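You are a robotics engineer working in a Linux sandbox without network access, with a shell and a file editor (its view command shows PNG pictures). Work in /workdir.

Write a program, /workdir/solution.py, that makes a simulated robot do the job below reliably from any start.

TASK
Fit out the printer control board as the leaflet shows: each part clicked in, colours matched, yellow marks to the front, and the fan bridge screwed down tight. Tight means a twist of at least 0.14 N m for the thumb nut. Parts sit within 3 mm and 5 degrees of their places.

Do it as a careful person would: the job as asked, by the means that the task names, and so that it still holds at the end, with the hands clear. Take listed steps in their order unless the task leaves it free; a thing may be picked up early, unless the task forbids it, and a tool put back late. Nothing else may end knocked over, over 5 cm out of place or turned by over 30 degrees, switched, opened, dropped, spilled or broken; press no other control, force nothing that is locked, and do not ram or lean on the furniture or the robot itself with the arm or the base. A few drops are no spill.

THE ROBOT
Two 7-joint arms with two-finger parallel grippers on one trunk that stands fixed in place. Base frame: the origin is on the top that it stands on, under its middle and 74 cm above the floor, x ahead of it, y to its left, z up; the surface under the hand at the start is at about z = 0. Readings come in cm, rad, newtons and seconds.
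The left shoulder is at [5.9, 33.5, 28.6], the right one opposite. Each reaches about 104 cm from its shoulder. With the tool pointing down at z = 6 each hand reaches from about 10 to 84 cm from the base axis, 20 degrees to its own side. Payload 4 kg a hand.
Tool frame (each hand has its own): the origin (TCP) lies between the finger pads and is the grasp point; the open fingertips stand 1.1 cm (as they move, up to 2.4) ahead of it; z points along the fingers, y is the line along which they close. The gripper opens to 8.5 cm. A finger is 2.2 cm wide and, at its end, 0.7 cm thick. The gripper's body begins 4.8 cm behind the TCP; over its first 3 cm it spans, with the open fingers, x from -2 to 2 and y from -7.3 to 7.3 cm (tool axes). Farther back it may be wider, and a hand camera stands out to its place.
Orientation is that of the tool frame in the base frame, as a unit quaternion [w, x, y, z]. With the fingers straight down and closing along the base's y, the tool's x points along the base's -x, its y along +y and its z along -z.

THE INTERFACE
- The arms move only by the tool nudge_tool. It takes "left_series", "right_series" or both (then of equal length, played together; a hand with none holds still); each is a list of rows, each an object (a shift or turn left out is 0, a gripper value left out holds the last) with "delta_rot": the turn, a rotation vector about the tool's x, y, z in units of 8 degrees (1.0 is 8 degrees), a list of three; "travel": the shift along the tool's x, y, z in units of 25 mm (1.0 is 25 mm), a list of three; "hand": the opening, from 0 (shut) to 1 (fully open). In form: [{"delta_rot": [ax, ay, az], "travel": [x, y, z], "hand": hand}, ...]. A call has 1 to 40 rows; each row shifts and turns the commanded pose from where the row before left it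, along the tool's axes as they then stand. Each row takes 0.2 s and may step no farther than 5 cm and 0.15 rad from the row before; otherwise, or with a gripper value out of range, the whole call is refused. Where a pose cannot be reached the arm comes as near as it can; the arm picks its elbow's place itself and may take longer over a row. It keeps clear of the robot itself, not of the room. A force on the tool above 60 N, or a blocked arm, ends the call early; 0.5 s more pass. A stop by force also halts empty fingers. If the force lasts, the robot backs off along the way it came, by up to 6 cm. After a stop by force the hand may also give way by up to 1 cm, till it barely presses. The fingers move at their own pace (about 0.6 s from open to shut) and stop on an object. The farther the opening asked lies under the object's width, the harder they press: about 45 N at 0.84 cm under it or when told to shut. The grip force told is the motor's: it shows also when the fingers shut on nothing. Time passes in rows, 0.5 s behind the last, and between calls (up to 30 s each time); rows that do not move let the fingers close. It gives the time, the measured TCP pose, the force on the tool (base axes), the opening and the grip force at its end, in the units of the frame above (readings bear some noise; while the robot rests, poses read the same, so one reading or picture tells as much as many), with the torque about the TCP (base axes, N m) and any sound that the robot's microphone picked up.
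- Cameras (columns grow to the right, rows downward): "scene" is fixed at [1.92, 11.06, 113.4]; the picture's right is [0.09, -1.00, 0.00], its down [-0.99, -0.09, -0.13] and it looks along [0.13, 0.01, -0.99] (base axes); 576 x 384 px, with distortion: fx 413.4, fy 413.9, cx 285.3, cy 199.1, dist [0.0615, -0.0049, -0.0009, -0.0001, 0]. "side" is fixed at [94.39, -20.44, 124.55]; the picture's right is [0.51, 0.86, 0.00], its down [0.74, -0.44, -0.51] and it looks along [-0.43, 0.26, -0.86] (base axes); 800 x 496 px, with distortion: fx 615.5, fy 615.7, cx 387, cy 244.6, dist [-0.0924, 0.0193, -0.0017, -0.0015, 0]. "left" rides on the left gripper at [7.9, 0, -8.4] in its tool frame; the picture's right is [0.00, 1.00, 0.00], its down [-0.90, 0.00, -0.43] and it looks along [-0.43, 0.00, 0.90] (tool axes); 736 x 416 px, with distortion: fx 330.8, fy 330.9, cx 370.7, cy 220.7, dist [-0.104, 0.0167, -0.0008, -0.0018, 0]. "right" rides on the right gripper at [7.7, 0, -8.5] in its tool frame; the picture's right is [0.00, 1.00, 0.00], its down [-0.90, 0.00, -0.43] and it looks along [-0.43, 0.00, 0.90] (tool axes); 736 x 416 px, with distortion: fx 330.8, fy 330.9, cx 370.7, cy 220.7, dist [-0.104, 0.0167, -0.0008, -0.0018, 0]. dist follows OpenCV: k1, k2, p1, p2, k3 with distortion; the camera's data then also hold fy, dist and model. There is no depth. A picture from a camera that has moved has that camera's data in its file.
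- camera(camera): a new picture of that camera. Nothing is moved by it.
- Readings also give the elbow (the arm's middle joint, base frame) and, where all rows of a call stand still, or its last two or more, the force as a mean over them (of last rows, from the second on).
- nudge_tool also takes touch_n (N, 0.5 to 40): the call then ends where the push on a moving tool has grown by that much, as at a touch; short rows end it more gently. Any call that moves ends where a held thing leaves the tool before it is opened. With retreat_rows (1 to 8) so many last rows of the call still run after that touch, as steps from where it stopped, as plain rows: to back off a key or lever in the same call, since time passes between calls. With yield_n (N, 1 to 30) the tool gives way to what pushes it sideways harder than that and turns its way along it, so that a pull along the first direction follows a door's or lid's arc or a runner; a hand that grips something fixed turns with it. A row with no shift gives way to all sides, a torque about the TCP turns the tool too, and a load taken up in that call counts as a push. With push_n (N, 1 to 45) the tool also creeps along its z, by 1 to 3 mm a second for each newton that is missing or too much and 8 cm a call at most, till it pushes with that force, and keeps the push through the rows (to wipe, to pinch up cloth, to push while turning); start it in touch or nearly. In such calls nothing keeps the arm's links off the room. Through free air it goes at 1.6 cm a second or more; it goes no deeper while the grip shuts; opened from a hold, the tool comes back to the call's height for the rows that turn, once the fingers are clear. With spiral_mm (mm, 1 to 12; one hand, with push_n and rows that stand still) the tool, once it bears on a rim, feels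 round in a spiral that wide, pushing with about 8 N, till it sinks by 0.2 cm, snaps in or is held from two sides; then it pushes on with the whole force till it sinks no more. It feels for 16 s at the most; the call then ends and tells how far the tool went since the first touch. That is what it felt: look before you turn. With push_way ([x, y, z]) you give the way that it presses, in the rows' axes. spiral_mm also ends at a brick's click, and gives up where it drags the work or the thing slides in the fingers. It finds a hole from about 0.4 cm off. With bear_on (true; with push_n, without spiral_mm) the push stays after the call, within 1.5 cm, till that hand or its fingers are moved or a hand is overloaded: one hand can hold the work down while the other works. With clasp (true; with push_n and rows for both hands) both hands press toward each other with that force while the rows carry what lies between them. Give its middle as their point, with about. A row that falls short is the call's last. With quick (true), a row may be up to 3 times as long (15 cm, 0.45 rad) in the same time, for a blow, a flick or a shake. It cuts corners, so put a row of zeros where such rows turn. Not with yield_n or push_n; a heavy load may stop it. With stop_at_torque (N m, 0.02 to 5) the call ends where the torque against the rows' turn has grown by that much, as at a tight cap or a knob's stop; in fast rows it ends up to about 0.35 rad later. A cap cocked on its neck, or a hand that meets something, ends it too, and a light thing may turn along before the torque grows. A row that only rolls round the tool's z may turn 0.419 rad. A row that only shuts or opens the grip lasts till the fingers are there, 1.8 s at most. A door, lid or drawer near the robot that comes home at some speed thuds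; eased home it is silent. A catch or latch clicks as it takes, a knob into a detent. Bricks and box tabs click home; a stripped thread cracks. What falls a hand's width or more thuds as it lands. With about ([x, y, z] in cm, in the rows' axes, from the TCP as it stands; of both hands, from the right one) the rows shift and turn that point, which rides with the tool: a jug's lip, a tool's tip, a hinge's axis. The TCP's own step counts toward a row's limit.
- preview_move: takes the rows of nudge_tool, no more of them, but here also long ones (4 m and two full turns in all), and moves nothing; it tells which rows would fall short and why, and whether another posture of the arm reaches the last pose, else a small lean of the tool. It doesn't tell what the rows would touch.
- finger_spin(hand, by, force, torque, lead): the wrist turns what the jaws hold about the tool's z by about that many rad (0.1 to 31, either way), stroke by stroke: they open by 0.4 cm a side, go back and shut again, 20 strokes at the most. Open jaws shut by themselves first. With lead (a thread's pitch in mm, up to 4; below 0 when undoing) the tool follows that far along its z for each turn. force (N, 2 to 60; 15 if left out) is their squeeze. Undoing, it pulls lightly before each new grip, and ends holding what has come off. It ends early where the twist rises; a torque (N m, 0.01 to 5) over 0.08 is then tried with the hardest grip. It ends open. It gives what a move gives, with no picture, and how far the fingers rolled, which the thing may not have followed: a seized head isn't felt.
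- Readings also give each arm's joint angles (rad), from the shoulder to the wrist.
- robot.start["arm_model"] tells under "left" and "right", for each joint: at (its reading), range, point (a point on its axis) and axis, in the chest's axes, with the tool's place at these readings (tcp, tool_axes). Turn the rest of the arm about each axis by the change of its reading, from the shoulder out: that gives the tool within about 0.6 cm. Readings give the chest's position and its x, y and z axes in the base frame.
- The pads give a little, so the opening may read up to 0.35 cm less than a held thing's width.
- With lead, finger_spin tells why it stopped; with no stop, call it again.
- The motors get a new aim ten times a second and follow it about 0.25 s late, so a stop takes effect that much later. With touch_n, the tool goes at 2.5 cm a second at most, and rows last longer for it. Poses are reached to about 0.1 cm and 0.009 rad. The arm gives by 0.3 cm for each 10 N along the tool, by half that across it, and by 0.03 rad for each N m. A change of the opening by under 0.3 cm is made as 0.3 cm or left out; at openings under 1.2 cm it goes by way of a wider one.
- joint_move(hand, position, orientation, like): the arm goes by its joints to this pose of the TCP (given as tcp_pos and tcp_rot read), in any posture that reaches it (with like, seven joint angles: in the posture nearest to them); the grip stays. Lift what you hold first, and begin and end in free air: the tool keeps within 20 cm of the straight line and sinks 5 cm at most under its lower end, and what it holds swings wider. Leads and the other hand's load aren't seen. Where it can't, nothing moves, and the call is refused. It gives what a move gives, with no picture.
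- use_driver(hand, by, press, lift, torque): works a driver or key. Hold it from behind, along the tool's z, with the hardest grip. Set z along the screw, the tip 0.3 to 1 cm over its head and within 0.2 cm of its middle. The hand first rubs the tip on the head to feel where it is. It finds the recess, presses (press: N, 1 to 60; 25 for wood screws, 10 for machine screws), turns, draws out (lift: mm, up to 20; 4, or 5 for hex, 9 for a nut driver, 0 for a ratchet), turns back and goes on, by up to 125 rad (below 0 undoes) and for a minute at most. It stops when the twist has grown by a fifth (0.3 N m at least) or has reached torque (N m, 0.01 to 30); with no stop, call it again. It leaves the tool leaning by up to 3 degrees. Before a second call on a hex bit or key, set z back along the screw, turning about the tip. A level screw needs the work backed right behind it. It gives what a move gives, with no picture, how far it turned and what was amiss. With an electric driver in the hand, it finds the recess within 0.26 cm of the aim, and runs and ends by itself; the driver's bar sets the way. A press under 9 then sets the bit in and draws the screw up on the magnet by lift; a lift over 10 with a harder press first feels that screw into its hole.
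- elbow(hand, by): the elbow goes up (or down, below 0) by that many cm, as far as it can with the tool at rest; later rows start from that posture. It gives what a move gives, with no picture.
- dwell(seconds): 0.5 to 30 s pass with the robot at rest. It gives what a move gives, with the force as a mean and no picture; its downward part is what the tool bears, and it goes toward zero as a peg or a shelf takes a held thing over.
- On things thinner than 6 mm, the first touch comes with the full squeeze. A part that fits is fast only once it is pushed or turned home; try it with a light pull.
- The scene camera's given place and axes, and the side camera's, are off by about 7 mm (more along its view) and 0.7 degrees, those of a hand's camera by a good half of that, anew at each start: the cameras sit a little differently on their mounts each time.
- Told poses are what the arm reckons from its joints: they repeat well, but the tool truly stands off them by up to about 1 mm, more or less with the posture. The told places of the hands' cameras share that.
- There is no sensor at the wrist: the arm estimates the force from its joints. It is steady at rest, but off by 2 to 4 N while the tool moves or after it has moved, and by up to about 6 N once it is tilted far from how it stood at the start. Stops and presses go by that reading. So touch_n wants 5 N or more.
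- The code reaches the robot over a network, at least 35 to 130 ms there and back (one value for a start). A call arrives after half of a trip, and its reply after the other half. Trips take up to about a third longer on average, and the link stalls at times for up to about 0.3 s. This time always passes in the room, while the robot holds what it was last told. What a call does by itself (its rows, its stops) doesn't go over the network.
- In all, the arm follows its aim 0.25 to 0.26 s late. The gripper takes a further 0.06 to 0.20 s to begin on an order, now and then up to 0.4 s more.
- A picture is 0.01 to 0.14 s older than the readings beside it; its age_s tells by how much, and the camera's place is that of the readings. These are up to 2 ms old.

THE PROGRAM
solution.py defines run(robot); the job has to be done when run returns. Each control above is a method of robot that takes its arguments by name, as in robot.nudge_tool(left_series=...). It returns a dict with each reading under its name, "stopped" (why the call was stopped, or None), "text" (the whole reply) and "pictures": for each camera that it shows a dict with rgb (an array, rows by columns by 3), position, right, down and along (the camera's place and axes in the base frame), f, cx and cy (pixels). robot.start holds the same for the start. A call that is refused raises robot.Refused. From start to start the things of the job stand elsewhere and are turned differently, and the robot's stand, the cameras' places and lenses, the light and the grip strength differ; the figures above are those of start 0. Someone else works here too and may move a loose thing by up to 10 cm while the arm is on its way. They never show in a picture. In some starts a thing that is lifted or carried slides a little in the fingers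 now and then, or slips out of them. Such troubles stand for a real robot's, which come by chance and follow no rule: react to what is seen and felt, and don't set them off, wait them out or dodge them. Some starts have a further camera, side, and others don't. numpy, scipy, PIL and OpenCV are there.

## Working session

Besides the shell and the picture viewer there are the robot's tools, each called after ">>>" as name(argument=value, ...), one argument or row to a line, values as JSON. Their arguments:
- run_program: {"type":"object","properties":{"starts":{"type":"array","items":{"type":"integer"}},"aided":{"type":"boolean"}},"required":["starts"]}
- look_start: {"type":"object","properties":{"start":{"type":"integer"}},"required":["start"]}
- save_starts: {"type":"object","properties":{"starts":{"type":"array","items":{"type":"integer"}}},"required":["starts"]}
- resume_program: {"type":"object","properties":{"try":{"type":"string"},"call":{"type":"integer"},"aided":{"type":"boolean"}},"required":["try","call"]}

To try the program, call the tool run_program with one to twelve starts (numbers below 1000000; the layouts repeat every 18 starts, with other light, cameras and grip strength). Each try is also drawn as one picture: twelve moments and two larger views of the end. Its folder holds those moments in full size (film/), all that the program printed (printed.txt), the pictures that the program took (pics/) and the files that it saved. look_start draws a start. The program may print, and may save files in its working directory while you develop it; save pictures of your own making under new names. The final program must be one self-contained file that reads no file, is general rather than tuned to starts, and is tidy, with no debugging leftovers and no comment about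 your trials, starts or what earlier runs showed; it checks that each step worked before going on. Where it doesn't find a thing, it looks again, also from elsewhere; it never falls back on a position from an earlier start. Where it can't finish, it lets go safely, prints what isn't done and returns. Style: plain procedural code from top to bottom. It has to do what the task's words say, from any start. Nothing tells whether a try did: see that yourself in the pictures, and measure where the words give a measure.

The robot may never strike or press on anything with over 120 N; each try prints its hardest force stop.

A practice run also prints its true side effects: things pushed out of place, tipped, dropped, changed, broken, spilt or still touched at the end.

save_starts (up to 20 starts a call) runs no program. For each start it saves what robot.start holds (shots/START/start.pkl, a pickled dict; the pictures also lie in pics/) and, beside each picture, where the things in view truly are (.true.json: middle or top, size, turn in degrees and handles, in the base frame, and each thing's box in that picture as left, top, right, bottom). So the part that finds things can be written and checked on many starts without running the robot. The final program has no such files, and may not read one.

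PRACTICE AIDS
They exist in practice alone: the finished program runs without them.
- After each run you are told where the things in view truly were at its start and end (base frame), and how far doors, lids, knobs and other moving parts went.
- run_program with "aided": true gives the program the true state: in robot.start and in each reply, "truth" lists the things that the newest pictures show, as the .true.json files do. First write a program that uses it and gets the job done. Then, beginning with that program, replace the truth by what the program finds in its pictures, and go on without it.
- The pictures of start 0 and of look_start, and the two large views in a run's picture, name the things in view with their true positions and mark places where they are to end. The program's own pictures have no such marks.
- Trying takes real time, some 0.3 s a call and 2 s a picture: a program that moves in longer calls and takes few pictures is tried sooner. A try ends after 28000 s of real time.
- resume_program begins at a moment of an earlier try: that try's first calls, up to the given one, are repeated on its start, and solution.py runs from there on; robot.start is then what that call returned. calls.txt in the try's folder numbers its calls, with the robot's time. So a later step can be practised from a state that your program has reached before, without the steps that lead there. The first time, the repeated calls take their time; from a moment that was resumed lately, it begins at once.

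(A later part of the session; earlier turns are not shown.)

```bash
cd /workdir/dev; cat src/50_look.py src/60_grips.py
```

```text
# ---------------------------------------------------------------- looking

SURVEY = [(38, 16), (13, 16), (16, 52), (46, 50), (36, 36)]
SECOND_SURVEY = [(26, 2), (4, 14), (6, 48), (28, 58), (54, 32), (24, 26)]


def take_view(cell, hand):
    view = make_view(note_readings(cell, cell.robot.camera(camera=hand.name))["pictures"][hand.name], hand.mount)
    usual = np.median(hand.gains, 0) if hand.gains else table_gain(view.image, np.ones(3) / 255, 0.2)
    view.gain, other = table_gain(view.image, usual, 0.09), other_of(cell, hand)
    hand.gains.append(view.gain)
    view.tool = hand.tool = view.told @ inverse(hand.camera)
    view.hand = hand.name
    view.hiders = [(finger_shape(h.gap), h.tool) for h in (hand, other)] + arm_shapes(hand)[:2] + arm_shapes(other)
    view.gap = hand.gap; view.tag = getattr(cell, "tag", None); dump("view", dict(packview(view), truth=getattr(cell, "truth", None)))  #DBG
    return view


def aim_camera(hand, point, distance, rots):
    """Tool poses with the given orientations that put a point on the camera's axis."""
    return pose(rots, point - (rots @ (hand.camera[:3, 3] + distance * hand.camera[:3, 2])))


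def leaning(rolls, leans):
    """Orientations of a tool that points down, turned about the vertical and leaning about its own y."""
    return np.array([turn(roll * Z) @ DOWN @ turn(lean * Y) for roll in rolls for lean in leans])


def survey(cell, spots):
    """Pictures from high above the spots, each hand on its own side."""
    views = []
    cell.tag = "survey"  #DBG
    for hand in cell.hands:
        for x, y in spots:
            targets = aim_camera(hand, np.array([x, hand.side * y, 0.0]), 42, leaning([0, np.pi], [25 * DEG]))
            go_to_best(cell, [(hand, targets, 0)])
            views.append(take_view(cell, hand))
    return views


def map_of(cell, views, margin=-1.0):
    return table_map(views, known_things(cell)) * (within_table(cell.table, GRID) > margin)[..., None]


def inspect_board(cell, board):
    """Close pictures of the board from three sides with each hand."""
    views = []
    cell.tag = "board"  #DBG
    for hand in cell.hands:
        for roll, lean in ((0, 0), (90, 15), (-90, -5)):
            rolls = np.arctan2(board[1, 1], board[0, 1]) + roll * DEG + np.array([0, 0.3, -0.3])
            if go_to_best(cell, [(hand, aim_camera(hand, board[:3, 3], 21, leaning(rolls, [lean * DEG])), [0, 1, 1])])[0]:
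                views.append(take_view(cell, hand))
    return views


def find_furniture(cell, views):
    """Add the leaflet, the parts holder, the fan bridge and its rest to what is known."""
    foot, agreement = find_leaflet(views, map_of(cell, views, 0.0), cell.board)
    cell.furniture.update(leaflet=(LEAFLET, foot @ LEAFLET_LEAN), foot=(LEAFLET_FOOT, foot), edge=beyond_table(cell.table))
    evidence_map = map_of(cell, views, 0.0)
    log("leaflet", agreement, foot[:3, 3])  #DBG
    off_leaflet = distance_to(LEAFLET_FOOT, carry(inverse(foot), GRID.reshape(-1, 3))).reshape(GRID.shape[:2]) > 3
    frames = stamp(layer(evidence_map, "white") * off_leaflet, HOLDER, "white", HALF_TURN, 3)
    frame, agreement = best_level_fit(HOLDER, frames + [half_turned(f) for f in frames], views, known_things(cell))
    if agreement > 0.3:
        cell.furniture["holder"] = HOLDER, frame
    log("holder", agreement, frame[:3, 3])  #DBG
    bridge = part_named(cell, "fan bridge")
    fit = locate_bridge(bridge.thing, views, evidence_map, known_things(cell))
    if fit and fit.colours > 1:
        bridge.frame = fit.frame
        frame = find_rest(views, evidence_map, fit.frame, known_things(cell))
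        if frame is not None:
            cell.furniture["rest"] = REST, frame
        log("bridge", fit.colours, fit.edges, fit.frame[:3, 3])  #DBG


def part_named(cell, name):
    return next(part for part in cell.parts if part.name == name)


def find_missing(cell, views):
    """Look in the views for every part whose place is not known."""
    evidence_map, bridge = map_of(cell, views), part_named(cell, "fan bridge")
    if bridge.frame is None:
        fit = locate_bridge(bridge.thing, views, evidence_map, known_things(cell))
        bridge.frame = fit.frame if fit and fit.colours > 1 else None
    find_parts([p for p in cell.parts if p.frame is None and p is not bridge], views, evidence_map, known_things(cell))


def note_clutter(cell, views):
    cell.clutter = find_clutter(views, map_of(cell, views, 2.0), known_things(cell))
    log("clutter", [np.r_[bounds(t)[0][:2], bounds(t)[1]].round().astype(int).tolist() for t, _ in cell.clutter])  #DBG


def study_table(cell):
    """Find the board and all else on the table, and set the cameras right. False if there is no board."""
    views = []
    for spots in (SURVEY, SECOND_SURVEY):
        views += survey(cell, spots)
        evidence_map = table_map(views, known_things(cell))
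        cell.table = table_outline(evidence_map)
        board = find_board(views, evidence_map * (within_table(cell.table, GRID) > 0)[..., None])
        if board is not None:
            break
    else:
        return False
    cell.furniture["board"] = BOARD, board
    note_clutter(cell, views)
    foot = find_leaflet(views, evidence_map, board)[0]
    cell.clutter += [(LEAFLET, foot @ shift(y=-2) @ LEAFLET_LEAN), (LEAFLET_FOOT, foot)]
    cell.board = calibrate(cell.hands, views + inspect_board(cell, board), board)
    cell.furniture["board"] = BOARD, cell.board
    find_furniture(cell, views)
    find_missing(cell, views)
    if any(part.frame is None for part in cell.parts):
        views += survey(cell, SECOND_SURVEY)
        find_missing(cell, views)
    note_clutter(cell, views)
    return True


def look_at(cell, point, distances):
    """Two close views of a point, taken side by side, and the hand that took them.

    The more setbacks there have been, the more it varies from where it looks."""
    options, things = [], obstacles(cell)
    for hand in cell.hands:
        balls = hand_balls(hand.gap)
        for distance, charge in zip(distances, (0, 4, 8)):
            targets = aim_camera(hand, point, distance, leaning(np.arange(8) * np.pi / 4, np.array([0, 15, -15]) * DEG))
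            free = np.minimum(*(room_clearance(things, carry(targets @ shift(y=y), balls[:, :3]), balls[:, 3])
                                for y in (-5.5, 5.5))) > 1.5
            if free.any():
                costs = charge + (hand.side * point[1] < -5) * 3 + cell.random.uniform(0, cell.setbacks, free.sum())
                options.append((hand, targets[free] @ shift(y=-5.5), costs))
    hand, target = go_to_best(cell, options)
    if hand is None:
        return None, []
    views = [take_view(cell, hand)]
    for step in (shift(y=11), shift(y=-7, z=-3), shift(x=6, z=-3)):
        if len(views) == 1 and go_near(cell, hand, target @ step):
            views.append(take_view(cell, hand))
    return hand, views


def search_for(cell, part):
    """Look for a part that is not where it was: around that place first, then all over the table."""
    log("   search", part.name, part.last_place)  #DBG
    views = []
    if part.last_place is not None:
        views += look_at(cell, part.last_place, (28, 35, 42))[1]
    for spots in ([], SURVEY, SECOND_SURVEY):
        views += survey(cell, spots)
        if views:
            find_missing(cell, views)
        if part.frame is not None:
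            return


# ---------------------------------------------------------------- planning grips

PAD_HALF = 1.1
BETWEEN_HANDS = 0.25
HOVER = 1.2  # how far a part is held above its socket or stud while the hand looks
WATCHING = shift(y=5, z=-5)  # from where a hand first looks at a part that it is to take over


def profile(thing, axis):
    """The thing seen along an axis: the cells of its outline, where it begins and ends in each, and a cell's area."""
    step = 0.06 + np.linalg.norm(np.subtract(*bounds(thing))) / 250
    plane = turn_onto(Z, axis)[:, :2].T
    ends = corners_of(thing) @ plane.T
    lines = [np.arange(low + step / 3, high, step) for low, high in zip(ends.min(0), ends.max(0))]
    cells = np.stack(np.meshgrid(*lines), -1).reshape(-1, 2) @ plane
    near, far = (side * (cast(thing, cells - 30 * side * axis, np.tile(side * axis, (len(cells), 1)))[0] - 30)
                 for side in (1, -1))
    inside = np.isfinite(near)
    return cells[inside], near[inside], far[inside], step ** 2


def sample_grips(thing, axis, ways):
    """Grips that close along an axis of the thing and come in one of the ways.

    For each: the tool's pose in the thing's frame, the width, the size of the patch of contact, how far it is
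    off the pads' middle, and how far the fingertips reach past its beginning."""
    cells, near, far, area = profile(thing, axis)
    grips = []
    for way in ways:
        across = np.cross(axis, way)
        u, v = cells @ across, cells @ way
        depths = np.arange(v.min() + 0.25, min(v.max() + 0.5, v.min() + 3), 0.06)
        for side in middle_of(thing) @ across + np.arange(-12, 13) * max(0.14, np.ptp(u) / 64):
            swept = (np.abs(u - side) < PAD_HALF + 0.18) & (v < depths[:, None] + 0.12)
            low, high = np.where(swept, near, 99).min(1), np.where(swept, far, -99).max(1)
            touch = (np.abs(u - side) < PAD_HALF - 0.08) & (v < depths[:, None] - 0.05) & \
                (near < low[:, None] + 0.07) & (far > high[:, None] - 0.07)
            count = touch.sum(1)
            keep = (count * area > 0.06) & (high - low > 0.3) & (high - low < FULL_GAP - 1.5)
            width = (high - low)[keep]
            at = side * across + np.outer(depths[keep] - finger_tip(width), way) + np.outer((high + low)[keep] / 2, axis)
            grips.append((pose(np.stack([across, axis, way], 1), at), width, np.sqrt(count[keep] * area),
                          (touch[keep] @ u) / count[keep] - side, depths[keep] - np.where(touch[keep], v, 99).min(1)))
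    return [np.concatenate(column) for column in zip(*grips)]


def join_grips(samples):
    """Samples as one record, each grip with the hand either way round."""
    tools, width, hold, off, bite = (np.concatenate(column) for column in zip(*samples))
    return Record(tools=np.r_[tools, half_turned(tools)], width=np.tile(width, 2), hold=np.tile(hold, 2),
                  off=np.abs(np.tile(off, 2)), bite=np.tile(bite, 2))


def select(grips, which):
    return Record(**{name: column[which] for name, column in vars(grips).items()})


def jaw_axes(thing):
    return yaws(4, np.pi)[:, :, 0] if is_ring(thing) else np.array([X, Y])


def hand_clearance(tools, gaps, things, table=True):
    """The room that the hand has in each pose, with its own opening."""
    clear, gaps = np.zeros(len(tools)), np.round(gaps, 1)
    for gap in np.unique(gaps):
        balls = hand_balls(gap)
        clear[gaps == gap] = room_clearance(things, carry(tools[gaps == gap], balls[:, :3]), balls[:, 3], table, 0.4)
    return clear


def tip_corners(tools, widths):
    """The corners of the fingertips in each pose."""
    signs = np.array(list(itertools.product((-1, 1), (-1, 1), (0, 0.7))))
    x, y = np.tile(signs[:, 0] * PAD_HALF, (len(tools), 1)), signs[:, 1] * (widths[:, None] / 2 + signs[:, 2])
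    return carry(tools, np.stack([x, y, finger_tip(widths)[:, None] + 0 * x], -1))


def upright(tool):
    """The nearest orientation in which a tool points straight down."""
    return turn_onto(tool[:3, 2], -Z) @ tool[:3, :3]


def is_nut(part):
    return "nut" in part.name


def on_studs(part):
    return any(word in part.name for word in ("spacer", "bridge", "nut"))


def entry_height(part):
    """How far above its seat a part is when it first meets its socket or stud."""
    return STUD_TOP - part.place[2, 3] if on_studs(part) else -bounds(part.thing)[0][2]


def seats(cell, part):
    """The poses in which the part counts as fitted."""
    return cell.board @ part.place @ part.turns


def most_lean(part):
    """How far the hand may lean while it fits a part."""
    return (5 if is_nut(part) else 20) * DEG


def fitting_room(cell, part, tools, widths):
    """For each grip and seat, the room that the hand has when it lets go there; -9 if it leans too far."""
    goals = seats(cell, part)[None] @ tools[:, None]
    steep = goals[..., 2, 2] < -np.cos(most_lean(part))
    room, things = np.full(steep.shape, -9.0), obstacles(cell, part)
    widths = np.broadcast_to(widths[:, None], steep.shape)[steep]
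    room[steep] = np.minimum(*(hand_clearance(goals[steep], widths + more, things) for more in (0, 0.9)))
    return room


def seat_postures(cell, hand, part, tools, widths, least):
    """The ways in which a hand can fit a part with some grips: the grip's index, the seat, the posture, the room."""
    room = fitting_room(cell, part, tools, widths)
    grip, seat = np.nonzero(room > least)
    goals = seats(cell, part)[seat] @ tools[grip]
    pressing = np.array([pose(upright(goal), goal[:3, 3]) for goal in goals]).reshape(-1, 4, 4)
    runs = np.stack([shift(z=entry_height(part) + HOVER) @ goals, goals, pressing], 1)
    index, joints = reaches(hand, runs, obstacles(cell, part), HAND_BALLS, 0.5)
    return Record(grip=grip[index], seat=seats(cell, part)[seat[index]], joints=joints, room=room[grip, seat][index])


def top_grips(thing, axes):
    """Firm grips from straight above (or below, where that is the same) on the middle of a thing's upper end."""
    grips = join_grips([sample_grips(thing, axis, [-Z, Z] if is_reversible(thing) else [-Z]) for axis in axes])
    grips.value = 3 * np.minimum(grips.hold, 0.9) + 2 * np.minimum(grips.bite, 0.35) + \
        np.minimum(grips.bite, 0.9) - grips.off
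    return select(grips, (grips.off < 0.15) & (grips.hold > 0.3) & (grips.bite < 1.5))


def fitting_grips(cell, hand, part, grips):
    """Of some grips, the best one in each direction with which a hand can fit the part."""
    room = fitting_room(cell, part, grips.tools, grips.width).max(1, initial=-9)
    grips.value = grips.value + 2 * np.minimum(room, 0.3)
    grips = select(grips, room > 0.12)
    grips = select(grips, best_of_each(np.c_[directions(grips), grips.bite > 0.55], grips.value))
    grips = select(grips, np.unique(seat_postures(cell, hand, part, grips.tools, grips.width, 0.12).grip))
    return select(grips, best_of_each(directions(grips), grips.value)[:3])


def can_fit(cell, hand, part):
    """Whether a hand gets to a part's place with the part taken from above."""
    grips = top_grips(part.thing, [X] if is_ring(part.thing) else [X, Y])
    return len(fitting_grips(cell, hand, part, select(grips, grips.bite < 0.75)).value) > 0


def free_top(thing, tools, widths):
    """How much of the thing's upper end each grip leaves for the other hand."""
    low, high = bounds(thing)
    heights, ways = tip_corners(tools, widths)[..., 2], tools[:, 2, 2]
    free = np.where(ways > -0.12, high[2] - heights.max(1) + 2 * np.minimum(ways, 0), 0)
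    if is_reversible(thing):
        free = np.maximum(free, np.where(ways < 0.12, heights.min(1) - low[2] - 2 * np.maximum(ways, 0), 0))
    return free


def best_of_each(groups, values, count=1):
    """The indices of the highest values in each group, the highest first."""
    if not len(values):
        return np.zeros(0, int)
    group = np.unique(groups, axis=0, return_inverse=True)[1].ravel()
    order = np.lexsort((-values, group))
    chosen = order[np.arange(len(order)) - np.searchsorted(group[order], group[order]) < count]
    return chosen[np.argsort(-values[chosen])]


def directions(grips):
    return (grips.tools[:, :3, 1:3].reshape(-1, 6) * 20).round()


def grips_from_above(thing, frame):
    """Grips on a thing where it lies that close about level and come from above, straight or leaning."""
    down, samples = -frame[2, :3], []
    for axis in np.r_[jaw_axes(thing), [Z]]:
        if abs(axis @ down) < 0.75:
            steep, side = unit(down - (axis @ down) * axis), np.cross(Z, axis)
            square = [way for way in (Z, -Z, side, -side) if way @ steep > 0.5 and abs(way @ axis) < 0.01]
            leans = np.array([0, 13, -13, 27, -27, 42, -42, 55, -55]) * DEG
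            samples.append(sample_grips(thing, axis, square + list(turn(np.outer(leans, axis)) @ steep)))
    return join_grips(samples)


def picking_grips(cell, part):
    """Collision-free grips on a part where it lies, with the opening to come in with and a value each.

    Further values tell what a grip is good for: to fit the part directly, to pass it on, to stand it upright."""
    thing, frame = part.thing, part.frame
    grips = grips_from_above(thing, frame)
    apart = [(distance_to(t, carry(inverse(f), centre_of(part)[None]))[0], t, f) for t, f in obstacles(cell, part)]
    things, close = ([(t, f) for distance, t, f in apart if distance < limit] for limit in (22, 4))
    tips = room_clearance(close, tip_corners(frame @ grips.tools, grips.width), np.zeros(8))
    lean = np.arccos(np.clip(-(frame @ grips.tools)[:, 2, 2], -1, 1))
    free = free_top(thing, grips.tools, grips.width) - BETWEEN_HANDS
    steep = np.abs(grips.tools[:, 2, 2]) if is_reversible(thing) else -grips.tools[:, 2, 2]
    grips.value = 2.5 * np.minimum(grips.hold, 0.55) + 0.7 * np.minimum(grips.hold, 1.1) - 0.9 * lean ** 2 - \
        0.1 * grips.off + 1.5 * np.minimum(tips, 0.12) + 3 * np.minimum(grips.bite - 0.35, 0) - \
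        0.2 * np.maximum(np.abs(grips.tools[:, 0, 3]) - 1.7, 0)
    grips.direct = (5 - 4 * np.sqrt(1 - np.minimum(steep, 1)) - 0.6 * grips.off) * \
        (steep > np.cos(most_lean(part))) * (on_studs(part) | (grips.bite > 0.36))
    grips.passing = (free > 0.4) * (1 + 1.6 * np.minimum(free, 0.85) - 0.6 * np.maximum(lean - 0.5, 0) +
                                    0.3 * (grips.tools[:, 2, 0] < 0))
    grips.standing = 0.8 * (steep > np.cos(55 * DEG)) * (resting_ways(thing)[:, 2].min() < -0.99)
    grips = select(grips, (tips > 0.05) & (lean < 62 * DEG))
    if not is_ring(thing):
        fits = grips.direct > 0
        corners = tip_corners(part.place @ grips.tools[fits], grips.width[fits])
        grips.direct[fits] *= room_clearance([(BOARD, pose())], corners, np.zeros(8), False) > 0.14
    bins, kept = np.c_[directions(grips), (grips.tools[:, :3, 3] / 0.28).round()], []
    for bonus in (1, grips.direct, grips.passing):
        values = (grips.value + bonus + 9) * (bonus > 0)
        spread = best_of_each(bins, values)
        spread = spread[values[spread] > 0]
        kept.append(spread[best_of_each(directions(grips)[spread], values[spread], 8)])
    grips = select(grips, np.unique(np.concatenate(kept)))
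    tools = frame @ grips.tools
    wide, narrow = (np.minimum.reduce([hand_clearance(tools @ shift(z=-back), grips.width + more, things, False)
                                       for back in (0, 1.2, 2.5)]) for more in (1.1, 0.5))
    grips.opening = grips.width + np.where(wide > 0.12, 1.1, 0.5)
    room = np.minimum(np.where(wide > 0.12, wide, narrow), hand_clearance(tools, grips.width, things, False))
    balls = hand_balls(FULL_GAP)
    off_trunk = room_clearance([cell.furniture["trunk"]], carry(tools, balls[:, :3]), balls[:, 3], False, 3.0)
    grips.value += 0.8 * np.minimum(room, 0.4) - 0.4 * (wide <= 0.12) + 0.5 * off_trunk
    return select(grips, (room > 0.04) & (hand_clearance(tools, grips.opening, []) > 0.04))


def plan_pick(cell, part, favourite):
    """The best ways to pick a part up, as (hand, posture before the grip, tool in the part's frame, width, opening)."""
    grips, choices = picking_grips(cell, part), []
    for tool in part.failed_grips:
        grips.value -= 2.0 * (angle_between(grips.tools[:, :3, :3], tool[:3, :3]) < 0.3)
    fits = np.flatnonzero(grips.direct > 0)
    fits = fits[fitting_room(cell, part, grips.tools[fits], grips.width[fits]).max(1, initial=-9) > 0.1]
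    fits = fits[best_of_each(directions(grips)[fits], (grips.value + grips.direct)[fits])][:24]
    for hand in cell.hands:
        direct = np.zeros(len(grips.value), bool)
        direct[fits[seat_postures(cell, hand, part, grips.tools[fits], grips.width[fits], 0.1).grip]] = True
        values = grips.value + np.maximum.reduce([
            grips.direct * direct, grips.passing * can_fit(cell, other_of(cell, hand), part), grips.standing])
        best = best_of_each(directions(grips), values)
        tools = part.frame @ grips.tools[best]
        index, joints = reaches(hand, np.stack([tools @ shift(z=-3), tools], 1), obstacles(cell, part), HAND_BALLS, 0.3)
        index = best[index]
        values = values[index] - 0.06 * effort(hand, joints) - 0.3 * (hand is not favourite)
        values += 0.04 * min(hand.side * part.frame[1, 3] + 10, 0) + cell.random.uniform(0, 0.2 * cell.setbacks)
        choices += [(values[k], hand, joints[k], grips.tools[index[k]], grips.width[index[k]], grips.opening[index[k]])
                    for k in best_of_each(index, values)[:4]]
    choices.sort(key=lambda choice: -choice[0])
    if choices: k = [np.allclose(t, choices[0][3]) for t in grips.tools].index(True); cell.plan = (choices[0][1].name, select(grips, k)); log("   pick plan", choices[0][1].name, "value", choices[0][0], "hold", grips.hold[k], "bite", grips.bite[k], "direct", grips.direct[k], "pass", grips.passing[k], "w", grips.width[k], grips.opening[k], "lean", np.arccos(min(1, -(part.frame @ grips.tools[k])[2, 2])) / DEG, "jaw", grips.tools[k][:3, 1], "way", grips.tools[k][:3, 2], len(choices))  #DBG
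    return [choice[1:] for choice in choices]


def shoving_runs(part, way, length):
    """Tool poses above the start, at the start, midway and at the end of a push, for many ways to hold the hand."""
    hull = carry(part.frame, hull_points(part.thing))
    rots = leaning(np.arange(12) * np.pi / 6, np.array([0, 25, -25, 45, -45]) * DEG)
    tips = tip_corners(pose(rots), np.zeros(len(rots)))
    behind = ((hull - centre_of(part)) @ way).min() - np.ptp(tips @ way, axis=1) / 2 - 0.5
    starts = centre_of(part) - tips.mean(1) + np.outer(behind, way)
    starts[:, 2] = hull[:, 2].min() + 0.18 - tips[..., 2].min(1)
    return pose(rots[:, None], starts[:, None] + [3 * Z, 0 * Z, length / 2 * way, length * way])


def plan_shove(cell, part):
    """The best ways to push a part toward the open with the shut fingertips, as (hand, posture, tool poses)."""
    things, balls = obstacles(cell, part), hand_balls(0.0)
    tips, hull = balls[balls[:, 2] > 0], carry(part.frame, hull_points(part.thing))
    runs, values, choices = [np.zeros((0, 4, 4, 4))], [np.zeros(0)], []
    for way, length in itertools.product(yaws(16)[:, :, 0], (3, 6, 10)):
        goal, steps = centre_of(part) + length * way, pose(at=np.outer(np.arange(1, length + 1), way))
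        lane = room_clearance(things, carry(steps, hull + 0.2 * Z), np.zeros(len(hull))).min()
        if lane < 0.1 or within_table(cell.table, goal) < 6:
            continue
        run = shoving_runs(part, way, length)
        room = np.min([room_clearance(things + [(part.thing, part.frame)] * (k < 2), carry(run[:, k], balls[:, :3]),
                                      balls[:, 3], False, 1.0) for k in range(4)] +
                      [room_clearance(things, carry(step @ run[:, 1], tips[:, :3]), tips[:, 3], False, 1.0)
                       for step in steps], 0)
        low, high = room_clearance(things, goal + np.array([[0.5 * Z], [10 * Z]]), np.zeros(1), False, 12.0)
        value = min(low, 4) + 0.6 * high - 0.15 * length + 2 * room - 1.5 * run[:, 0, 2, 2]
        usable = room > 0.1
        runs.append(run[usable])
        values.append(value[usable])
    best = np.argsort(-np.concatenate(values))[:150]
    runs, values = np.concatenate(runs)[best], np.concatenate(values)[best]
    for hand in cell.hands:
        index, joints = reaches(hand, runs, things, HAND_BALLS, 0.5)
        worths = values[index] - 0.06 * effort(hand, joints) + cell.random.uniform(0, 0.2 * cell.setbacks, len(index))
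        choices += [(worths[k], hand, joints[k], runs[index[k]]) for k in best_of_each(index, worths)[:4]]
    log("   shove plan", len(runs), [(round(c[0], 1), c[1].name) for c in choices])  #DBG
    return [choice[1:] for choice in sorted(choices, key=lambda choice: -choice[0])]


def taking_grips(cell, giver):
    """The best few grips in which the other hand can take a held part and fit it."""
    part, given = giver.held, inverse(giver.held.in_hand)
    grips = top_grips(part.thing, [unit(given[:3, 1] * [1, 1, 0] + 1e-6 * X)] if is_ring(part.thing) else [X, Y])
    fingers = [(finger_shape(giver.gap), given)]
    apart = np.minimum(*(hand_clearance(grips.tools, grips.width + more, fingers, False) for more in (0, 1.2)))
    grips.value += 2 * apart + 0.6 * (grips.tools[:, :3, 0] @ given[:3, 2] < -0.5)
    return fitting_grips(cell, other_of(cell, giver), part, select(grips, apart > BETWEEN_HANDS - 0.03))


def plan_hand_over(cell, giver):
    """The best ways for the other hand to take a part by its top.

    Each is the part's pose, the taker's tool in the part's frame, the width, and the two postures."""
    taker, given, holding = other_of(cell, giver), inverse(giver.held.in_hand), hand_balls(giver.gap)
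    grips, things, choices = taking_grips(cell, giver), obstacles(cell), []
    spots = open_spots(cell, 0.0, 6)
    options = itertools.product(zip(grips.tools, grips.width, grips.value), (7, 12, 19, 27))
    for (tool, width, value), height in sorted(options, key=lambda option: option[1] > 15):
        balls = hand_balls(width + 1.2)
        bodies = carry(tool, balls[:, :3])[None], balls[:, 3], carry(given, HAND_BALLS[:, :3])[None], HAND_BALLS[:, 3]
        if len(choices) > 4 or ball_clearance(*bodies)[0] < 0.5:
            continue
        between = unit(given[:3, 2] + tool[:3, 2] - 0.05 * given[:3, 0])
        hinge = unit(np.cross(between, tool[:3, 2]))
        rots = (yaws(12)[:, None] @ turn_onto(between, -Z) @ turn(np.outer([0, 0.3, -0.3], hinge))).reshape(-1, 3, 3)
        rots = rots[taker.side * (rots @ (given[:3, 2] - tool[:3, 2]))[:, 1] > 0.2]
        frames = pose(rots, spots[:, None] + height * Z - rots @ given[:3, 3]).reshape(-1, 4, 4)
        first, giving = reaches(giver, frames[:, None] @ given @ np.array([pose(), shift(z=-4)]), things, holding, 2)
        usable = np.unique(first)
        runs = frames[usable, None] @ tool @ np.array([WATCHING, pose()])
        second, taking = reaches(taker, runs, things, balls, 2)
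        pairs = np.argwhere(first[:, None] == usable[second])
        costs = effort(giver, giving)[pairs[:, 0]] + effort(taker, taking)[pairs[:, 1]]
        costs += 1.5 * (first[pairs[:, 0]] // max(len(rots), 1)) / len(spots)
        for k in np.argsort(costs)[:25]:
            a, b = pairs[k]
            arms = arm_balls(giver, giving[a], HAND_BALLS[:2]) + arm_balls(taker, taking[b], HAND_BALLS[:2])
            if ball_clearance(*arms)[0] > 4:
                choices.append((0.15 * costs[k] - value, frames[first[a]], tool, width, giving[a], taking[b]))
    choices.sort(key=lambda choice: choice[0])
    log("   hand-over plan", "bite", grips.bite, "w", grips.width, grips.value, len(choices), *([choices[0][1][:3, 3], "tip z", carry(choices[0][2], finger_tip(choices[0][3]) * Z), "jaw", choices[0][2][:3, 1]] if choices else []))  #DBG
    return [choice[1:] for choice in choices[:5]]


def open_spots(cell, height, count):
    """Places over the table between the arms, well apart, the ones with most room around them first."""
    spots = GRID[::6, ::6].reshape(-1, 3)
    apart = np.array([np.linalg.norm((spots - hand.points[0])[:, :2], axis=1) for hand in cell.hands])
    spots = spots[(within_table(cell.table, spots) > 10) & (apart.min(0) > 26) & (apart.max(0) < 72) & (spots[:, 0] > 20)]
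    room = np.minimum.reduce([distance_to(t, carry(inverse(f), spots)) for t, f in obstacles(cell)])
    tall = np.minimum.reduce([distance_to(t, carry(inverse(f), spots + 18 * Z)) for t, f in obstacles(cell)])
    values = np.minimum(room, 6) + 0.6 * np.minimum(tall, 17) - 0.03 * np.abs(spots[:, 1])
    chosen = []
    for spot in spots[np.argsort(-values)]:
        if len(chosen) < count and all(np.linalg.norm(spot - other) > 11 for other in chosen):
            chosen.append(spot)
    return np.array(chosen) * [1, 1, 0] + height * Z
```

```bash
cd /workdir/dev; cat src/70_handle.py src/80_fit.py src/90_run.py; cat t_full.py
```

```text
# ---------------------------------------------------------------- handling parts

def squared_up(thing, frame):
    """A ring's pose with its x level; other poses as they are."""
    if not is_ring(thing):
        return frame
    axis = frame[:3, 2]
    level = unit(np.cross(Z if abs(axis[2]) < 0.999 else Y, axis))
    rot = np.stack([level, np.cross(axis, level), axis], 1)
    return pose(rot, carry(frame, middle_of(thing)) - rot @ middle_of(thing))


def is_convincing(fit):
    return fit is not None and min(fit.colours, fit.edges) > 0.2 and fit.colours + 2 * fit.edges > 1.7


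def look_for(cell, part):
    """Find a part anew from close by, or forget its place if it is not there. Gives the hand that looked."""
    centre = centre_of(part)
    hand, views = look_at(cell, centre, (19, 25, 33))
    known, fit = known_things(cell, part), None
    if views and part.name == "fan bridge":
        fit = locate_bridge(part.thing, views, table_map(views, known), known)
    elif views:
        fit = locate_part(part.thing, views, centre, 0.7, known, part.frame)
    if fit: log("   looked", hand.name, len(views), carry(fit.frame, middle_of(part.thing)), "tilt", np.arccos(fit.frame[2, 2].clip(-1, 1)) / DEG, "colours", fit.colours, "edges", fit.edges); dump("fit", dict(what="looked", name=part.name, frame=fit.frame, n=len(views)))  #DBG
    if is_convincing(fit):
        part.frame = squared_up(part.thing, fit.frame)
    else:
        part.ruled_out += [centre] if views else []
        forget(part, centre)
    return hand


def closeups_of(thing, frame, views, known, more):
    radius = np.linalg.norm(np.subtract(*bounds(thing))) / 2 + more
    return [evidence(view, carry(frame, middle_of(thing)), radius, known) for view in views]


def refit(thing, frame, views, closeups, known, spread, axes):
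    """A fit close to a known pose."""
    return judge(thing, *fit_edges(thing, frame, views, (6, 4, 2, 2), edge_step(thing), spread, axes, known), closeups)


def moved_like(thing, frame, fit, share=1.0):
    """The shift that takes a thing's middle from a pose to that of a fit, or a share of it."""
    return pose(at=share * (carry(fit.frame, middle_of(thing)) - carry(frame, middle_of(thing))))


def grip(cell, hand, width):
    """Shut the fingers; whether they stop on something of about that width."""
    set_gap(cell, hand, 0)
    log("   grip", hand.name, hand.gap, "for", width)  #DBG
    return max(width - 0.4, 0.15) < hand.gap < width + 0.3


def let_go(cell, hand, more):
    hand.held = None
    set_gap(cell, hand, hand.gap + more)


def close_in(cell, hand, target):
    """Bring the open fingers round a part from just behind; whether they get there without meeting anything."""
    slide(cell, hand, target @ shift(z=-2.4), target @ shift(z=-1.6), step=1.2)
    if slide(cell, hand, target, step=0.3, touch_n=9)["stopped"]:
        log("   touched", (inverse(target) @ hand.tool)[:3, 3], hand.force)  #DBG
        slide(cell, hand, hand.tool @ shift(z=-0.1))
        return is_near(hand.tool, target, 0.3, 0.05)
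    settle(cell, hand, target)
    return True


def shove(cell, part):
    """Push a part that cannot be gripped where it lies a little way toward the open."""
    for hand, posture, (above, start, _, end) in plan_shove(cell, part):
        set_gap(cell, hand, 0)
        if go(cell, hand, posture, above, onward=[start, end]) and not rows_fall_short(cell, hand, [start, end]):
            if not slide(cell, hand, start, step=0.4, touch_n=9)["stopped"]:
                slide(cell, hand, end, step=0.5, touch_n=10)
                way = unit((end - start)[:3, 3])
                part.frame = pose(at=way * max((hand.tool - start)[:3, 3] @ way - 0.5, 0)) @ part.frame
            part.failed_grips = []
            log("   shoved to", centre_of(part))  #DBG
            slide(cell, hand, shift(z=3) @ hand.tool @ shift(z=-0.5), step=1.0)
            return


def pick_up(cell, part):
    """Look at a part, grip it and lift it."""
    looker = look_for(cell, part)
    if part.frame is None:
        return
    for hand, posture, tool, width, opening in plan_pick(cell, part, looker):
        target = part.frame @ tool
        part.failed_grips.append(tool)
        set_gap(cell, hand, opening)
        if go(cell, hand, posture, target @ shift(z=-3), onward=[target]) and not rows_fall_short(cell, hand, [target]):
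            break
    else:
        log("   NO PICK")  #DBG
        shove(cell, part)
        return
    views, known = [take_view(cell, hand)], known_things(cell, part)
    fit = refit(part.thing, part.frame, views, closeups_of(part.thing, part.frame, views, known, 0.8), known,
                [0.3, 0.3, 0.005, 0.003, 0.003, 0.05], np.eye(3))
    log("   before grip", (fit.frame - part.frame)[:3, 3], fit.colours, fit.edges); dump("fit", dict(what="before", name=part.name, frame=fit.frame, n=1))  #DBG
    target = moved_like(part.thing, part.frame, fit) @ target
    if fit.colours < 2 and not is_convincing(fit):
        return
    if close_in(cell, hand, target) and grip(cell, hand, width):
        hand.held, part.in_hand = part, inverse(hand.tool) @ target @ inverse(tool)
        part.in_hand[1, 3], part.misses = inverse(tool)[1, 3], 0
        lift = entry_height(part) + 1.5 if np.linalg.norm((seats(cell, part)[0] - part.frame)[:2, 3]) < 1 else 0
        slide(cell, hand, shift(z=1.2) @ hand.tool, shift(z=max(lift, 4)) @ hand.tool, step=0.7)
        see_in_hand(cell, hand)
    else:
        set_gap(cell, hand, max(opening, hand.gap + 0.5))
        slide(cell, hand, target @ shift(z=-3))


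def locate_held(thing, tool, in_hand, views, known, turns, slack):
    """The best fit of a held thing, which may have slid between the pads or be turned in one of the given ways.

    The slack is how far the views' cameras may be off from the hand that holds it."""
    middle = middle_of(thing)
    closeups = closeups_of(thing, tool @ in_hand, views, known, 1.5)
    for closeup in closeups:
        closeup.gain = np.maximum(closeup.gain, 0.6 * closeup.gain[:, [BLACK]])
    usual = surface_of(thing)[2].sum(1).mean() * sum(c.weight * c.share for c in closeups) + 1e-6

    def charge(frames):
        apart = np.linalg.norm(carry(frames, middle[None])[:, 0] - carry(in_hand, middle), axis=1)
        return 0.4 * apart ** 2 + 2 * angle_between(frames[:, :3, :3], in_hand[:3, :3]) ** 2

    slid = climb(lambda frames: region_score(thing, tool @ frames, closeups)[0] / usual - charge(frames),
                 np.tile(in_hand, (4, 1, 1)), middle, [0.3, 0, 0.3, 0, 0.2, 0], 1)[0][:1]
    guesses = [(in_hand, 0.02, 0.01, 0.7), (slid[0], 0.1, 0.05, -charge(slid)[0])]
    guesses += [(in_hand @ pose(rot), 0.02, 0.01, 0.0) for rot in turns]
    fits = []
    for guess, depth, pitch, bonus in guesses:
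        spread = np.array([0.15, 0.02, depth, 0.005, pitch, 0.005]) + slack * np.repeat([1, 0.04], 3)
        fits.append(refit(thing, tool @ guess, views, closeups, known, spread, tool[:3, :3]))
        fits[-1].value += bonus
    fit = max(fits, key=lambda f: f.value)
    change = inverse(tool) @ fit.frame @ inverse(in_hand)  #DBG
    log("   offered" if slack else "   in hand", carry(inverse(tool) @ fit.frame, middle) - carry(in_hand, middle), turn_vector(change[:3, :3]) / DEG, "colours", fit.colours, "edges", fit.edges, np.array([f.value for f in fits]))  #DBG
    return fit


def see_in_hand(cell, hand):
    """Take a view and find in it how the held part sits between the fingers."""
    part, view = hand.held, take_view(cell, hand)
    fit = locate_held(part.thing, hand.tool, part.in_hand, [view], known_things(cell), [], 0.0)
    dump("fit", dict(what="held", name=part.name, frame=fit.frame, prior=part.in_hand, n=1))  #DBG
    if fit.colours > 0.3 and fit.edges > 0.3:
        part.in_hand = inverse(hand.tool) @ fit.frame


def hand_over(cell, giver):
    """Pass a part to the other hand, which takes it by its top. False if there is no way to do so."""
    part, taker = giver.held, other_of(cell, giver)
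    for frame, tool, width, giving, taking in plan_hand_over(cell, giver):
        if go(cell, giver, giving, frame @ inverse(part.in_hand)):
            set_gap(cell, taker, width + 2.5)
            if go(cell, taker, taking, frame @ tool @ WATCHING, onward=[frame @ tool], may_shoo=False):
                break
    else:
        return False
    views, frame = [take_view(cell, taker)], giver.tool @ part.in_hand
    slide(cell, taker, frame @ tool @ shift(z=-2.8))
    views.append(take_view(cell, taker))
    fit = locate_held(part.thing, giver.tool, part.in_hand, views, known_things(cell),
                      yaws(4)[1:] if len(part.turns) == 1 else [], 0.25)
    dump("fit", dict(what="offered", name=part.name, frame=fit.frame, prior=part.in_hand, n=2))  #DBG
    if not is_like(part.thing, fit.frame, frame, 0.45, 0.12):
        part.in_hand, part.misses = inverse(giver.tool) @ fit.frame, part.misses + 1
        slide(cell, taker, taker.tool @ shift(z=-4))
        return True
    target = moved_like(part.thing, frame, fit, 0.55) @ frame @ tool
    set_gap(cell, taker, width + 1.2)
    if close_in(cell, taker, target) and grip(cell, taker, width):
        let_go(cell, giver, max(np.ptp(corners_of(part.thing) @ part.in_hand[1, :3]) - giver.gap, 0) + 1.2)
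        taker.held, part.in_hand = part, inverse(taker.tool) @ target @ inverse(tool)
        part.in_hand[1, 3] = inverse(tool)[1, 3]
        slide(cell, giver, giver.tool @ shift(z=-5), step=1.0)
        see_in_hand(cell, taker)
    else:
        part.misses += 1
        set_gap(cell, taker, max(width, taker.gap) + 1.2)
        slide(cell, taker, target @ shift(z=-6))
    return True


def set_down(cell, hand):
    """Put the held part on a free spot of the table, as nearly upright as the grip allows."""
    part, things = hand.held, obstacles(cell)
    tool, balls, options = inverse(part.in_hand), hand_balls(hand.gap + 0.9), []
    spots = open_spots(cell, 0.0, 5)
    for way in resting_ways(part.thing):
        rots = yaws(8) @ turn_onto(way, -Z)
        if tool[:3, 2] @ way > np.cos(58 * DEG):
            frames = pose(rots, spots[:, None] + (corners_of(part.thing) @ way).max() * Z).reshape(-1, 4, 4)
            sunk = max(0.0, 0.1 - hand_clearance(frames[:1] @ tool, np.array([hand.gap]), [])[0])
            targets = shift(z=sunk) @ frames @ tool
            free = room_clearance(things, carry(targets, balls[:, :3]), balls[:, 3], False) > 1
            upright = abs(way[2]) if is_reversible(part.thing) else -way[2]
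            options.append((hand, shift(z=3) @ targets[free], 4 * (1 - upright) + 30 * sunk))
    if go_to_best(cell, [option for option in options if len(option[1])])[0]:
        slide(cell, hand, shift(z=-3.1) @ hand.tool, step=0.3, touch_n=7)
    else:
        slide(cell, hand, shift(z=-hand.tool[2, 3]) @ hand.tool, step=0.4, touch_n=7)
    part.frame, part.failed_grips = hand.tool @ part.in_hand, []
    log("   set down", centre_of(part))  #DBG
    let_go(cell, hand, 1.2)
    slide(cell, hand, hand.tool @ shift(z=-4), step=1.0)


# ---------------------------------------------------------------- fitting parts

THREAD = 0.55  # how far a nut is screwed down from where it meets the thread
PITCH = 1.0  # mm
FULL_TURN = 38.0  # about the turn that takes a nut all the way down
TIGHT = 0.2  # N m, with a margin over the 0.14 that is asked


def ways_to_seat(cell, hand):
    return seat_postures(cell, hand, hand.held, inverse(hand.held.in_hand)[None], np.array([hand.gap]), 0)


def carry_to_seat(cell, hand):
    """Bring the held part above its place. Gives the seat's pose on the board, or None."""
    ways, above = ways_to_seat(cell, hand), shift(z=entry_height(hand.held) + HOVER)
    for k in np.argsort(effort(hand, ways.joints) - 4 * ways.room)[:5]:
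        goal = ways.seat[k] @ inverse(hand.held.in_hand)
        if go(cell, hand, ways.joints[k], above @ goal, onward=[goal]) and not rows_fall_short(cell, hand, [goal]):
            return inverse(cell.board) @ ways.seat[k]
    return None


def see_board(cell, hand):
    """The board's pose as a new view from the hand has it, which takes out the arm's own small error there."""
    view = take_view(cell, hand)
    known = [(p.thing, p.frame) for p in cell.parts if p.fitted]
    known += [(hand.held.thing, view.tool @ hand.held.in_hand)] if hand.held else []
    frame, matches = fit_edges(BOARD, cell.board, [view], (5, 3, 2), 0.3, (0.3, 0.3, 0.01, 1e-4, 1e-4, 0.01), known=known)
    log("   board seen", (inverse(cell.board) @ frame)[:3, 3], turn_vector((inverse(cell.board) @ frame)[:3, :3]) / DEG, edge_agreement(matches, frame))  #DBG
    return frame if edge_agreement(matches, frame) > 0.3 else cell.board


def push_down(cell, hand, force, **options):
    """Push straight down with a force for a second or so. Gives how far the tool has sunk."""
    before = hand.tool[2, 3]
    play(cell, hand, [{}] * 5, push_n=force, push_way=(-hand.tool[2, :3]).tolist(), **options)
    log("      push", force, options, "sank", before - hand.tool[2, 3], hand.force)  #DBG
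    return before - hand.tool[2, 3]


def bare_spot(cell, hand, seat):
    """The nearest pose, turned like the seat, in which the held part stands on the bare board; or None."""
    part, things = hand.held, obstacles(cell)
    places = np.stack(np.meshgrid(np.arange(-104, 105) / 10, np.arange(-64, 65) / 10, [0.0]), -1)[:, :, 0]
    columns = carry(cell.board, places.reshape(-1, 1, 3) + np.outer([0.05, 1.15], Z))
    bare = (room_clearance(things, columns, np.zeros(2), False, 0.1) > 0.01).reshape(places.shape[:2])
    footprint = np.ones(2 * np.round(10 * bounds(part.thing)[1][1::-1] + 3).astype(int) + 1)
    margin = cv2.distanceTransform(cv2.erode(bare.astype(np.uint8), footprint, borderValue=0), cv2.DIST_L2, 3) / 10
    frames = pose(seat[:3, :3], carry(cell.board, places[margin > 0] + entry_height(part) * Z))
    costs = np.linalg.norm((frames - seat)[:, :3, 3], axis=1) - 10 * np.minimum(margin[margin > 0], 0.35)
    frames = frames[best_of_each(np.round(frames[:, :2, 3]), -costs)]
    tools = frames @ inverse(part.in_hand)
    free = np.flatnonzero(hand_clearance(tools, np.full(len(tools), hand.gap), things) > 0.15)
    return next((frames[k] for k in free[:6] if not rows_fall_short(cell, hand, tools[k, None])), None)


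def gauge(cell, hand, seat):
    """Touch the bare board with the held part, to feel how far it stands out of the fingers.

    The hand's camera has told on which line of sight the part is; the touch tells where on that line.
    False if the part cannot be sitting in the fingers as it seemed to."""
    part, spot = hand.held, bare_spot(cell, hand, seat)
    if spot is None:
        log("   no gauge spot")  #DBG
        return True
    start, touch = hand.tool, spot @ inverse(part.in_hand)
    over = [pose(tool[:3, :3], [*tool[:2, 3], touch[2, 3] + STUD_TOP + 0.6]) for tool in (start, touch)]
    slide(cell, hand, *over, shift(z=1.0) @ touch, shift(z=0.4) @ touch)
    push_down(cell, hand, 8)
    sight = carry(hand.tool @ part.in_hand, bounds(part.thing)[1][2] / 2 * Z) - carry(hand.tool, hand.camera[:3, 3])
    shorter = touch[2, 3] - hand.tool[2, 3]
    log("   gauge", shorter, "at", carry(inverse(cell.board), spot[:3, 3]))  #DBG
    part.in_hand = pose(at=shorter * sight @ hand.tool[:3, :3] / sight[2]) @ part.in_hand
    slide(cell, hand, *over[::-1], shift(z=max(-shorter, 0)) @ start)
    return abs(shorter) < 0.55


def press_home(cell, hand, part, seat, clicks):
    """Press on the middle of a part that stands in its socket, with the shut fingertips, till it has clicked in."""
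    target = pose(upright(hand.tool), carry(seat, (bounds(part.thing)[1][2] + finger_tip(0)) * Z))
    slide(cell, hand, shift(z=entry_height(part) + 1.0) @ target)
    set_gap(cell, hand, 0)
    slide(cell, hand, shift(z=-0.2) @ target, step=0.3, touch_n=8)
    for force in (20, 30, 40):
        push_down(cell, hand, force)
        if cell.clicks > clicks:
            break
    log("   pressed", (hand.tool - target)[:3, 3], hand.force, cell.clicks - clicks)  #DBG
    slide(cell, hand, shift(z=4) @ target)


def click_in(cell, hand, part, seat):
    """Push a held part into its socket, feeling round for it if it bears on the rim, and press it home."""
    clicks, goal = cell.clicks, seat @ inverse(part.in_hand)
    in_slot = goal[2, 3] + entry_height(part) - 0.09
    stands_alone = "driver" in part.name or "processor" in part.name
    push_down(cell, hand, 7)
    if hand.tool[2, 3] > in_slot:
        push_down(cell, hand, 13, spiral_mm=2.5)
    for force in (13, 19) if stands_alone else (13, 19, 26, 33):
        if cell.clicks == clicks and hand.tool[2, 3] < in_slot:
            push_down(cell, hand, force)
    moved = (hand.tool - goal)[:3, 3]
    log("   sunk to", inverse(cell.board)[:3, :3] @ moved, "of", entry_height(part), "clicks", cell.clicks - clicks)  #DBG
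    if cell.clicks > clicks or (stands_alone and moved[2] < 0.25 and np.linalg.norm(moved[:2]) < 0.3):
        let_go(cell, hand, 0.9)
        slide(cell, hand, shift(z=3) @ hand.tool, step=1.0)
        press_home(cell, hand, part, seat, clicks)
        part.fitted = cell.clicks > clicks


def slip_on(cell, hand, part, seat):
    """Let a held spacer or the bridge down over the studs, feeling round for them if it bears on their tops."""
    goal = seat @ inverse(part.in_hand)
    slide(cell, hand, shift(z=-0.5) @ goal, step=0.4, touch_n=6)
    log("      touch at", (hand.tool - goal)[:3, 3])  #DBG
    if hand.tool[2, 3] - goal[2, 3] > 0.25:
        push_down(cell, hand, 10, spiral_mm=4)
    log("   sunk to", inverse(cell.board)[:3, :3] @ (hand.tool - goal)[:3, 3], "of", entry_height(part))  #DBG
    height = hand.tool[2, 3] - goal[2, 3]
    if height < 0.6:
        let_go(cell, hand, 0.9)
        slide(cell, hand, shift(z=entry_height(part) + 1) @ hand.tool, step=1.0)
        part.fitted = is_in_place(cell, hand, part, seat, abs(height) < 0.25)


def is_in_place(cell, hand, part, seat, felt):
    """Whether a new view from the hand shows the part at its seat; less will do where it has been felt there."""
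    views, known = [take_view(cell, hand)], known_things(cell, part)
    fit = refit(part.thing, seat, views, closeups_of(part.thing, seat, views, known, 0.8), known,
                [0.3, 0.3, 0.02, 0.01, 0.01, 0.02], np.eye(3))
    log("   in place", (fit.frame - seat)[:3, 3], "colours", fit.colours, "edges", fit.edges, felt); dump("fit", dict(what="placed", name=part.name, frame=fit.frame, n=1))  #DBG
    if felt:
        return fit.colours > 0 or fit.edges > 0.5
    return is_convincing(fit) and is_like(part.thing, fit.frame, seat, 0.4, 0.1)


def roll_room(hand):
    """How far the wrist can still turn the tool about its z."""
    if hand.axes[6] @ hand.home[:3, 2] > 0:
        return hand.limits[1, 6] - hand.joints[6]
    return hand.joints[6] - hand.limits[0, 6]


def tighten(cell, hand):
    """Turn a nut till its twist rises to that of a tight one twice running. Gives the turn up to each such rise."""
    rolled, rises, running = 0.0, [], 0
    for _ in range(10):
        angle = 1.5 if running or (rises and rolled > 0.8 * FULL_TURN) else 4 * np.pi
        squeeze = min(20 + 10 * (len(rises) - running), 40)
        reply = note_readings(cell, cell.robot.finger_spin(
            hand=hand.name, by=angle, force=squeeze, torque=TIGHT, lead=PITCH))
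        rolled += reply.get("fingers rolled", 0.0)
        running = running + 1 if "torque asked" in str(reply["stopped"]) else 0
        rises += [rolled] if running else []
        if running == 2 or rolled > 1.3 * FULL_TURN:
            break
    return rises


def screw_down(cell, hand, part, seat):
    """Set a held nut on its stud, take it anew from straight above and turn it till it is tight."""
    goal = seat @ inverse(part.in_hand)
    slide(cell, hand, shift(z=0.2) @ goal, step=0.2, touch_n=6)
    push_down(cell, hand, 8, spiral_mm=3)
    log("   sunk to", inverse(cell.board)[:3, :3] @ (hand.tool - goal)[:3, 3], "of", entry_height(part))  #DBG
    if abs(hand.tool[2, 3] - goal[2, 3] - THREAD) > 0.25:
        return
    centred = pose(upright(hand.tool), carry(hand.tool @ part.in_hand, (0.45 + finger_tip(hand.gap)) * Z))
    let_go(cell, hand, 0.9)
    slide(cell, hand, centred, centred @ pose(turn(min(roll_room(hand) - 1.5, 0) * Z)), step=0.5)
    rises = []
    if grip(cell, hand, 2 * bounds(part.thing)[1][0]):
        play(cell, hand, [{"delta_rot": [0, 0, 1]}] * 7, push_n=5)
        rises = tighten(cell, hand)
    set_gap(cell, hand, 3.2)
    slide(cell, hand, shift(z=3) @ hand.tool, step=1.0)
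    part.fitted = bool(rises) and (rises[-1] > 0.7 * FULL_TURN or is_in_place(cell, hand, part, seat, False))


def aim_aside(part):
    """A small shift across the part's slots, which is a different one at each try."""
    lowest = part.thing.half[(part.thing.middle - part.thing.half)[:, 2].argmin()]
    return pose(at=(0, 0, 0.13, -0.13)[part.tries % 4] * (X if lowest[0] < lowest[1] else Y))


def put_in(cell, hand):
    """Set the held part into its place and make it fast. If it doesn't go in, lift it off and look at it again."""
    part = hand.held
    place = carry_to_seat(cell, hand)
    seat = None if place is None else see_board(cell, hand) @ place
    if seat is None or not (on_studs(part) or gauge(cell, hand, seat)):
        part.misses += 4
        return
    above = shift(z=entry_height(part) + 0.3) @ seat @ aim_aside(part) @ inverse(part.in_hand)
    part.tries, part.misses = part.tries + 1, part.misses + 2
    if not slide(cell, hand, shift(z=0.5) @ above, above, step=0.3, touch_n=8)["stopped"]:
        settle(cell, hand, above)
    (screw_down if is_nut(part) else slip_on if on_studs(part) else click_in)(cell, hand, part, seat)
    if hand.held is None:
        part.frame = cell.board @ place
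    else:
        slide(cell, hand, shift(z=1.2) @ above, step=0.5)
        go_to_best(cell, [(hand, pose(hand.tool[:3, :3], open_spots(cell, 6.0, 4)), 0)])
        see_in_hand(cell, hand)


def fit_part(cell, part):
    """Take the next step that a part needs, whatever has become of it, till it is fitted."""
    log("====", part.name); cell.tag = part.name  #DBG
    searches = 0
    for step in range(36):
        hand = next((h for h in cell.hands if h.held is part), None)
        cell.setbacks = max(step - 2, 0)
        try:
            if hand is None and part.frame is None:
                searches += 1
                if searches > 6:
                    break
                search_for(cell, part)
            elif hand is None:
                pick_up(cell, part)
            elif part.misses > 3:
                set_down(cell, hand)
            elif len(ways_to_seat(cell, hand).grip):
                put_in(cell, hand)
            elif not hand_over(cell, hand):
                set_down(cell, hand)
        except (Slipped, cell.robot.Refused) as trouble:
            log("   SLIPPED", repr(trouble))  #DBG
            continue
        if part.fitted:
            break
    return part.fitted


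# ---------------------------------------------------------------- the job

def stand_clear(cell):
    """Put down whatever is still held and lift both hands well away from the work."""
    for hand in cell.hands:
        try:
            if hand.held is not None:
                set_down(cell, hand)
        except Slipped:
            pass
        spots = np.array([hand.tool[:3, 3] * [1, 1, 0] + [0, hand.side * y, 30] for y in (0, 10, 20)])
        go_to_best(cell, [(hand, pose(upright(hand.tool), spots), 0)])


def run(robot):
    cell = make_cell(robot)
    if study_table(cell):
        for part in cell.parts:
            if not fit_part(cell, part):
                break
    stand_clear(cell)
    undone = [part.name for part in cell.parts if not part.fitted]
    print("Not fitted: " + ", ".join(undone) if undone else "All parts are fitted and both nuts are tight.")
def run(robot):
    cell=make_cell(robot); study_table(cell); save_cell(cell,'studied')
    for part in cell.parts:
        try: ok=fit_part(cell,part)
        except Exception:
            import traceback; log('CRASH',traceback.format_exc()); ok=False
        if not ok:
            log('GAVE UP',part.name)
            for h in cell.hands:
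                if h.held is not None: set_down(cell,h)
            if on_studs(part) and 'nut' not in part.name: break
        save_cell(cell,'after_%d'%cell.parts.index(part))
    stand_clear(cell)
    log('END',[p.name for p in cell.parts if not p.fitted]); print('undone',[p.name for p in cell.parts if not p.fitted])
```

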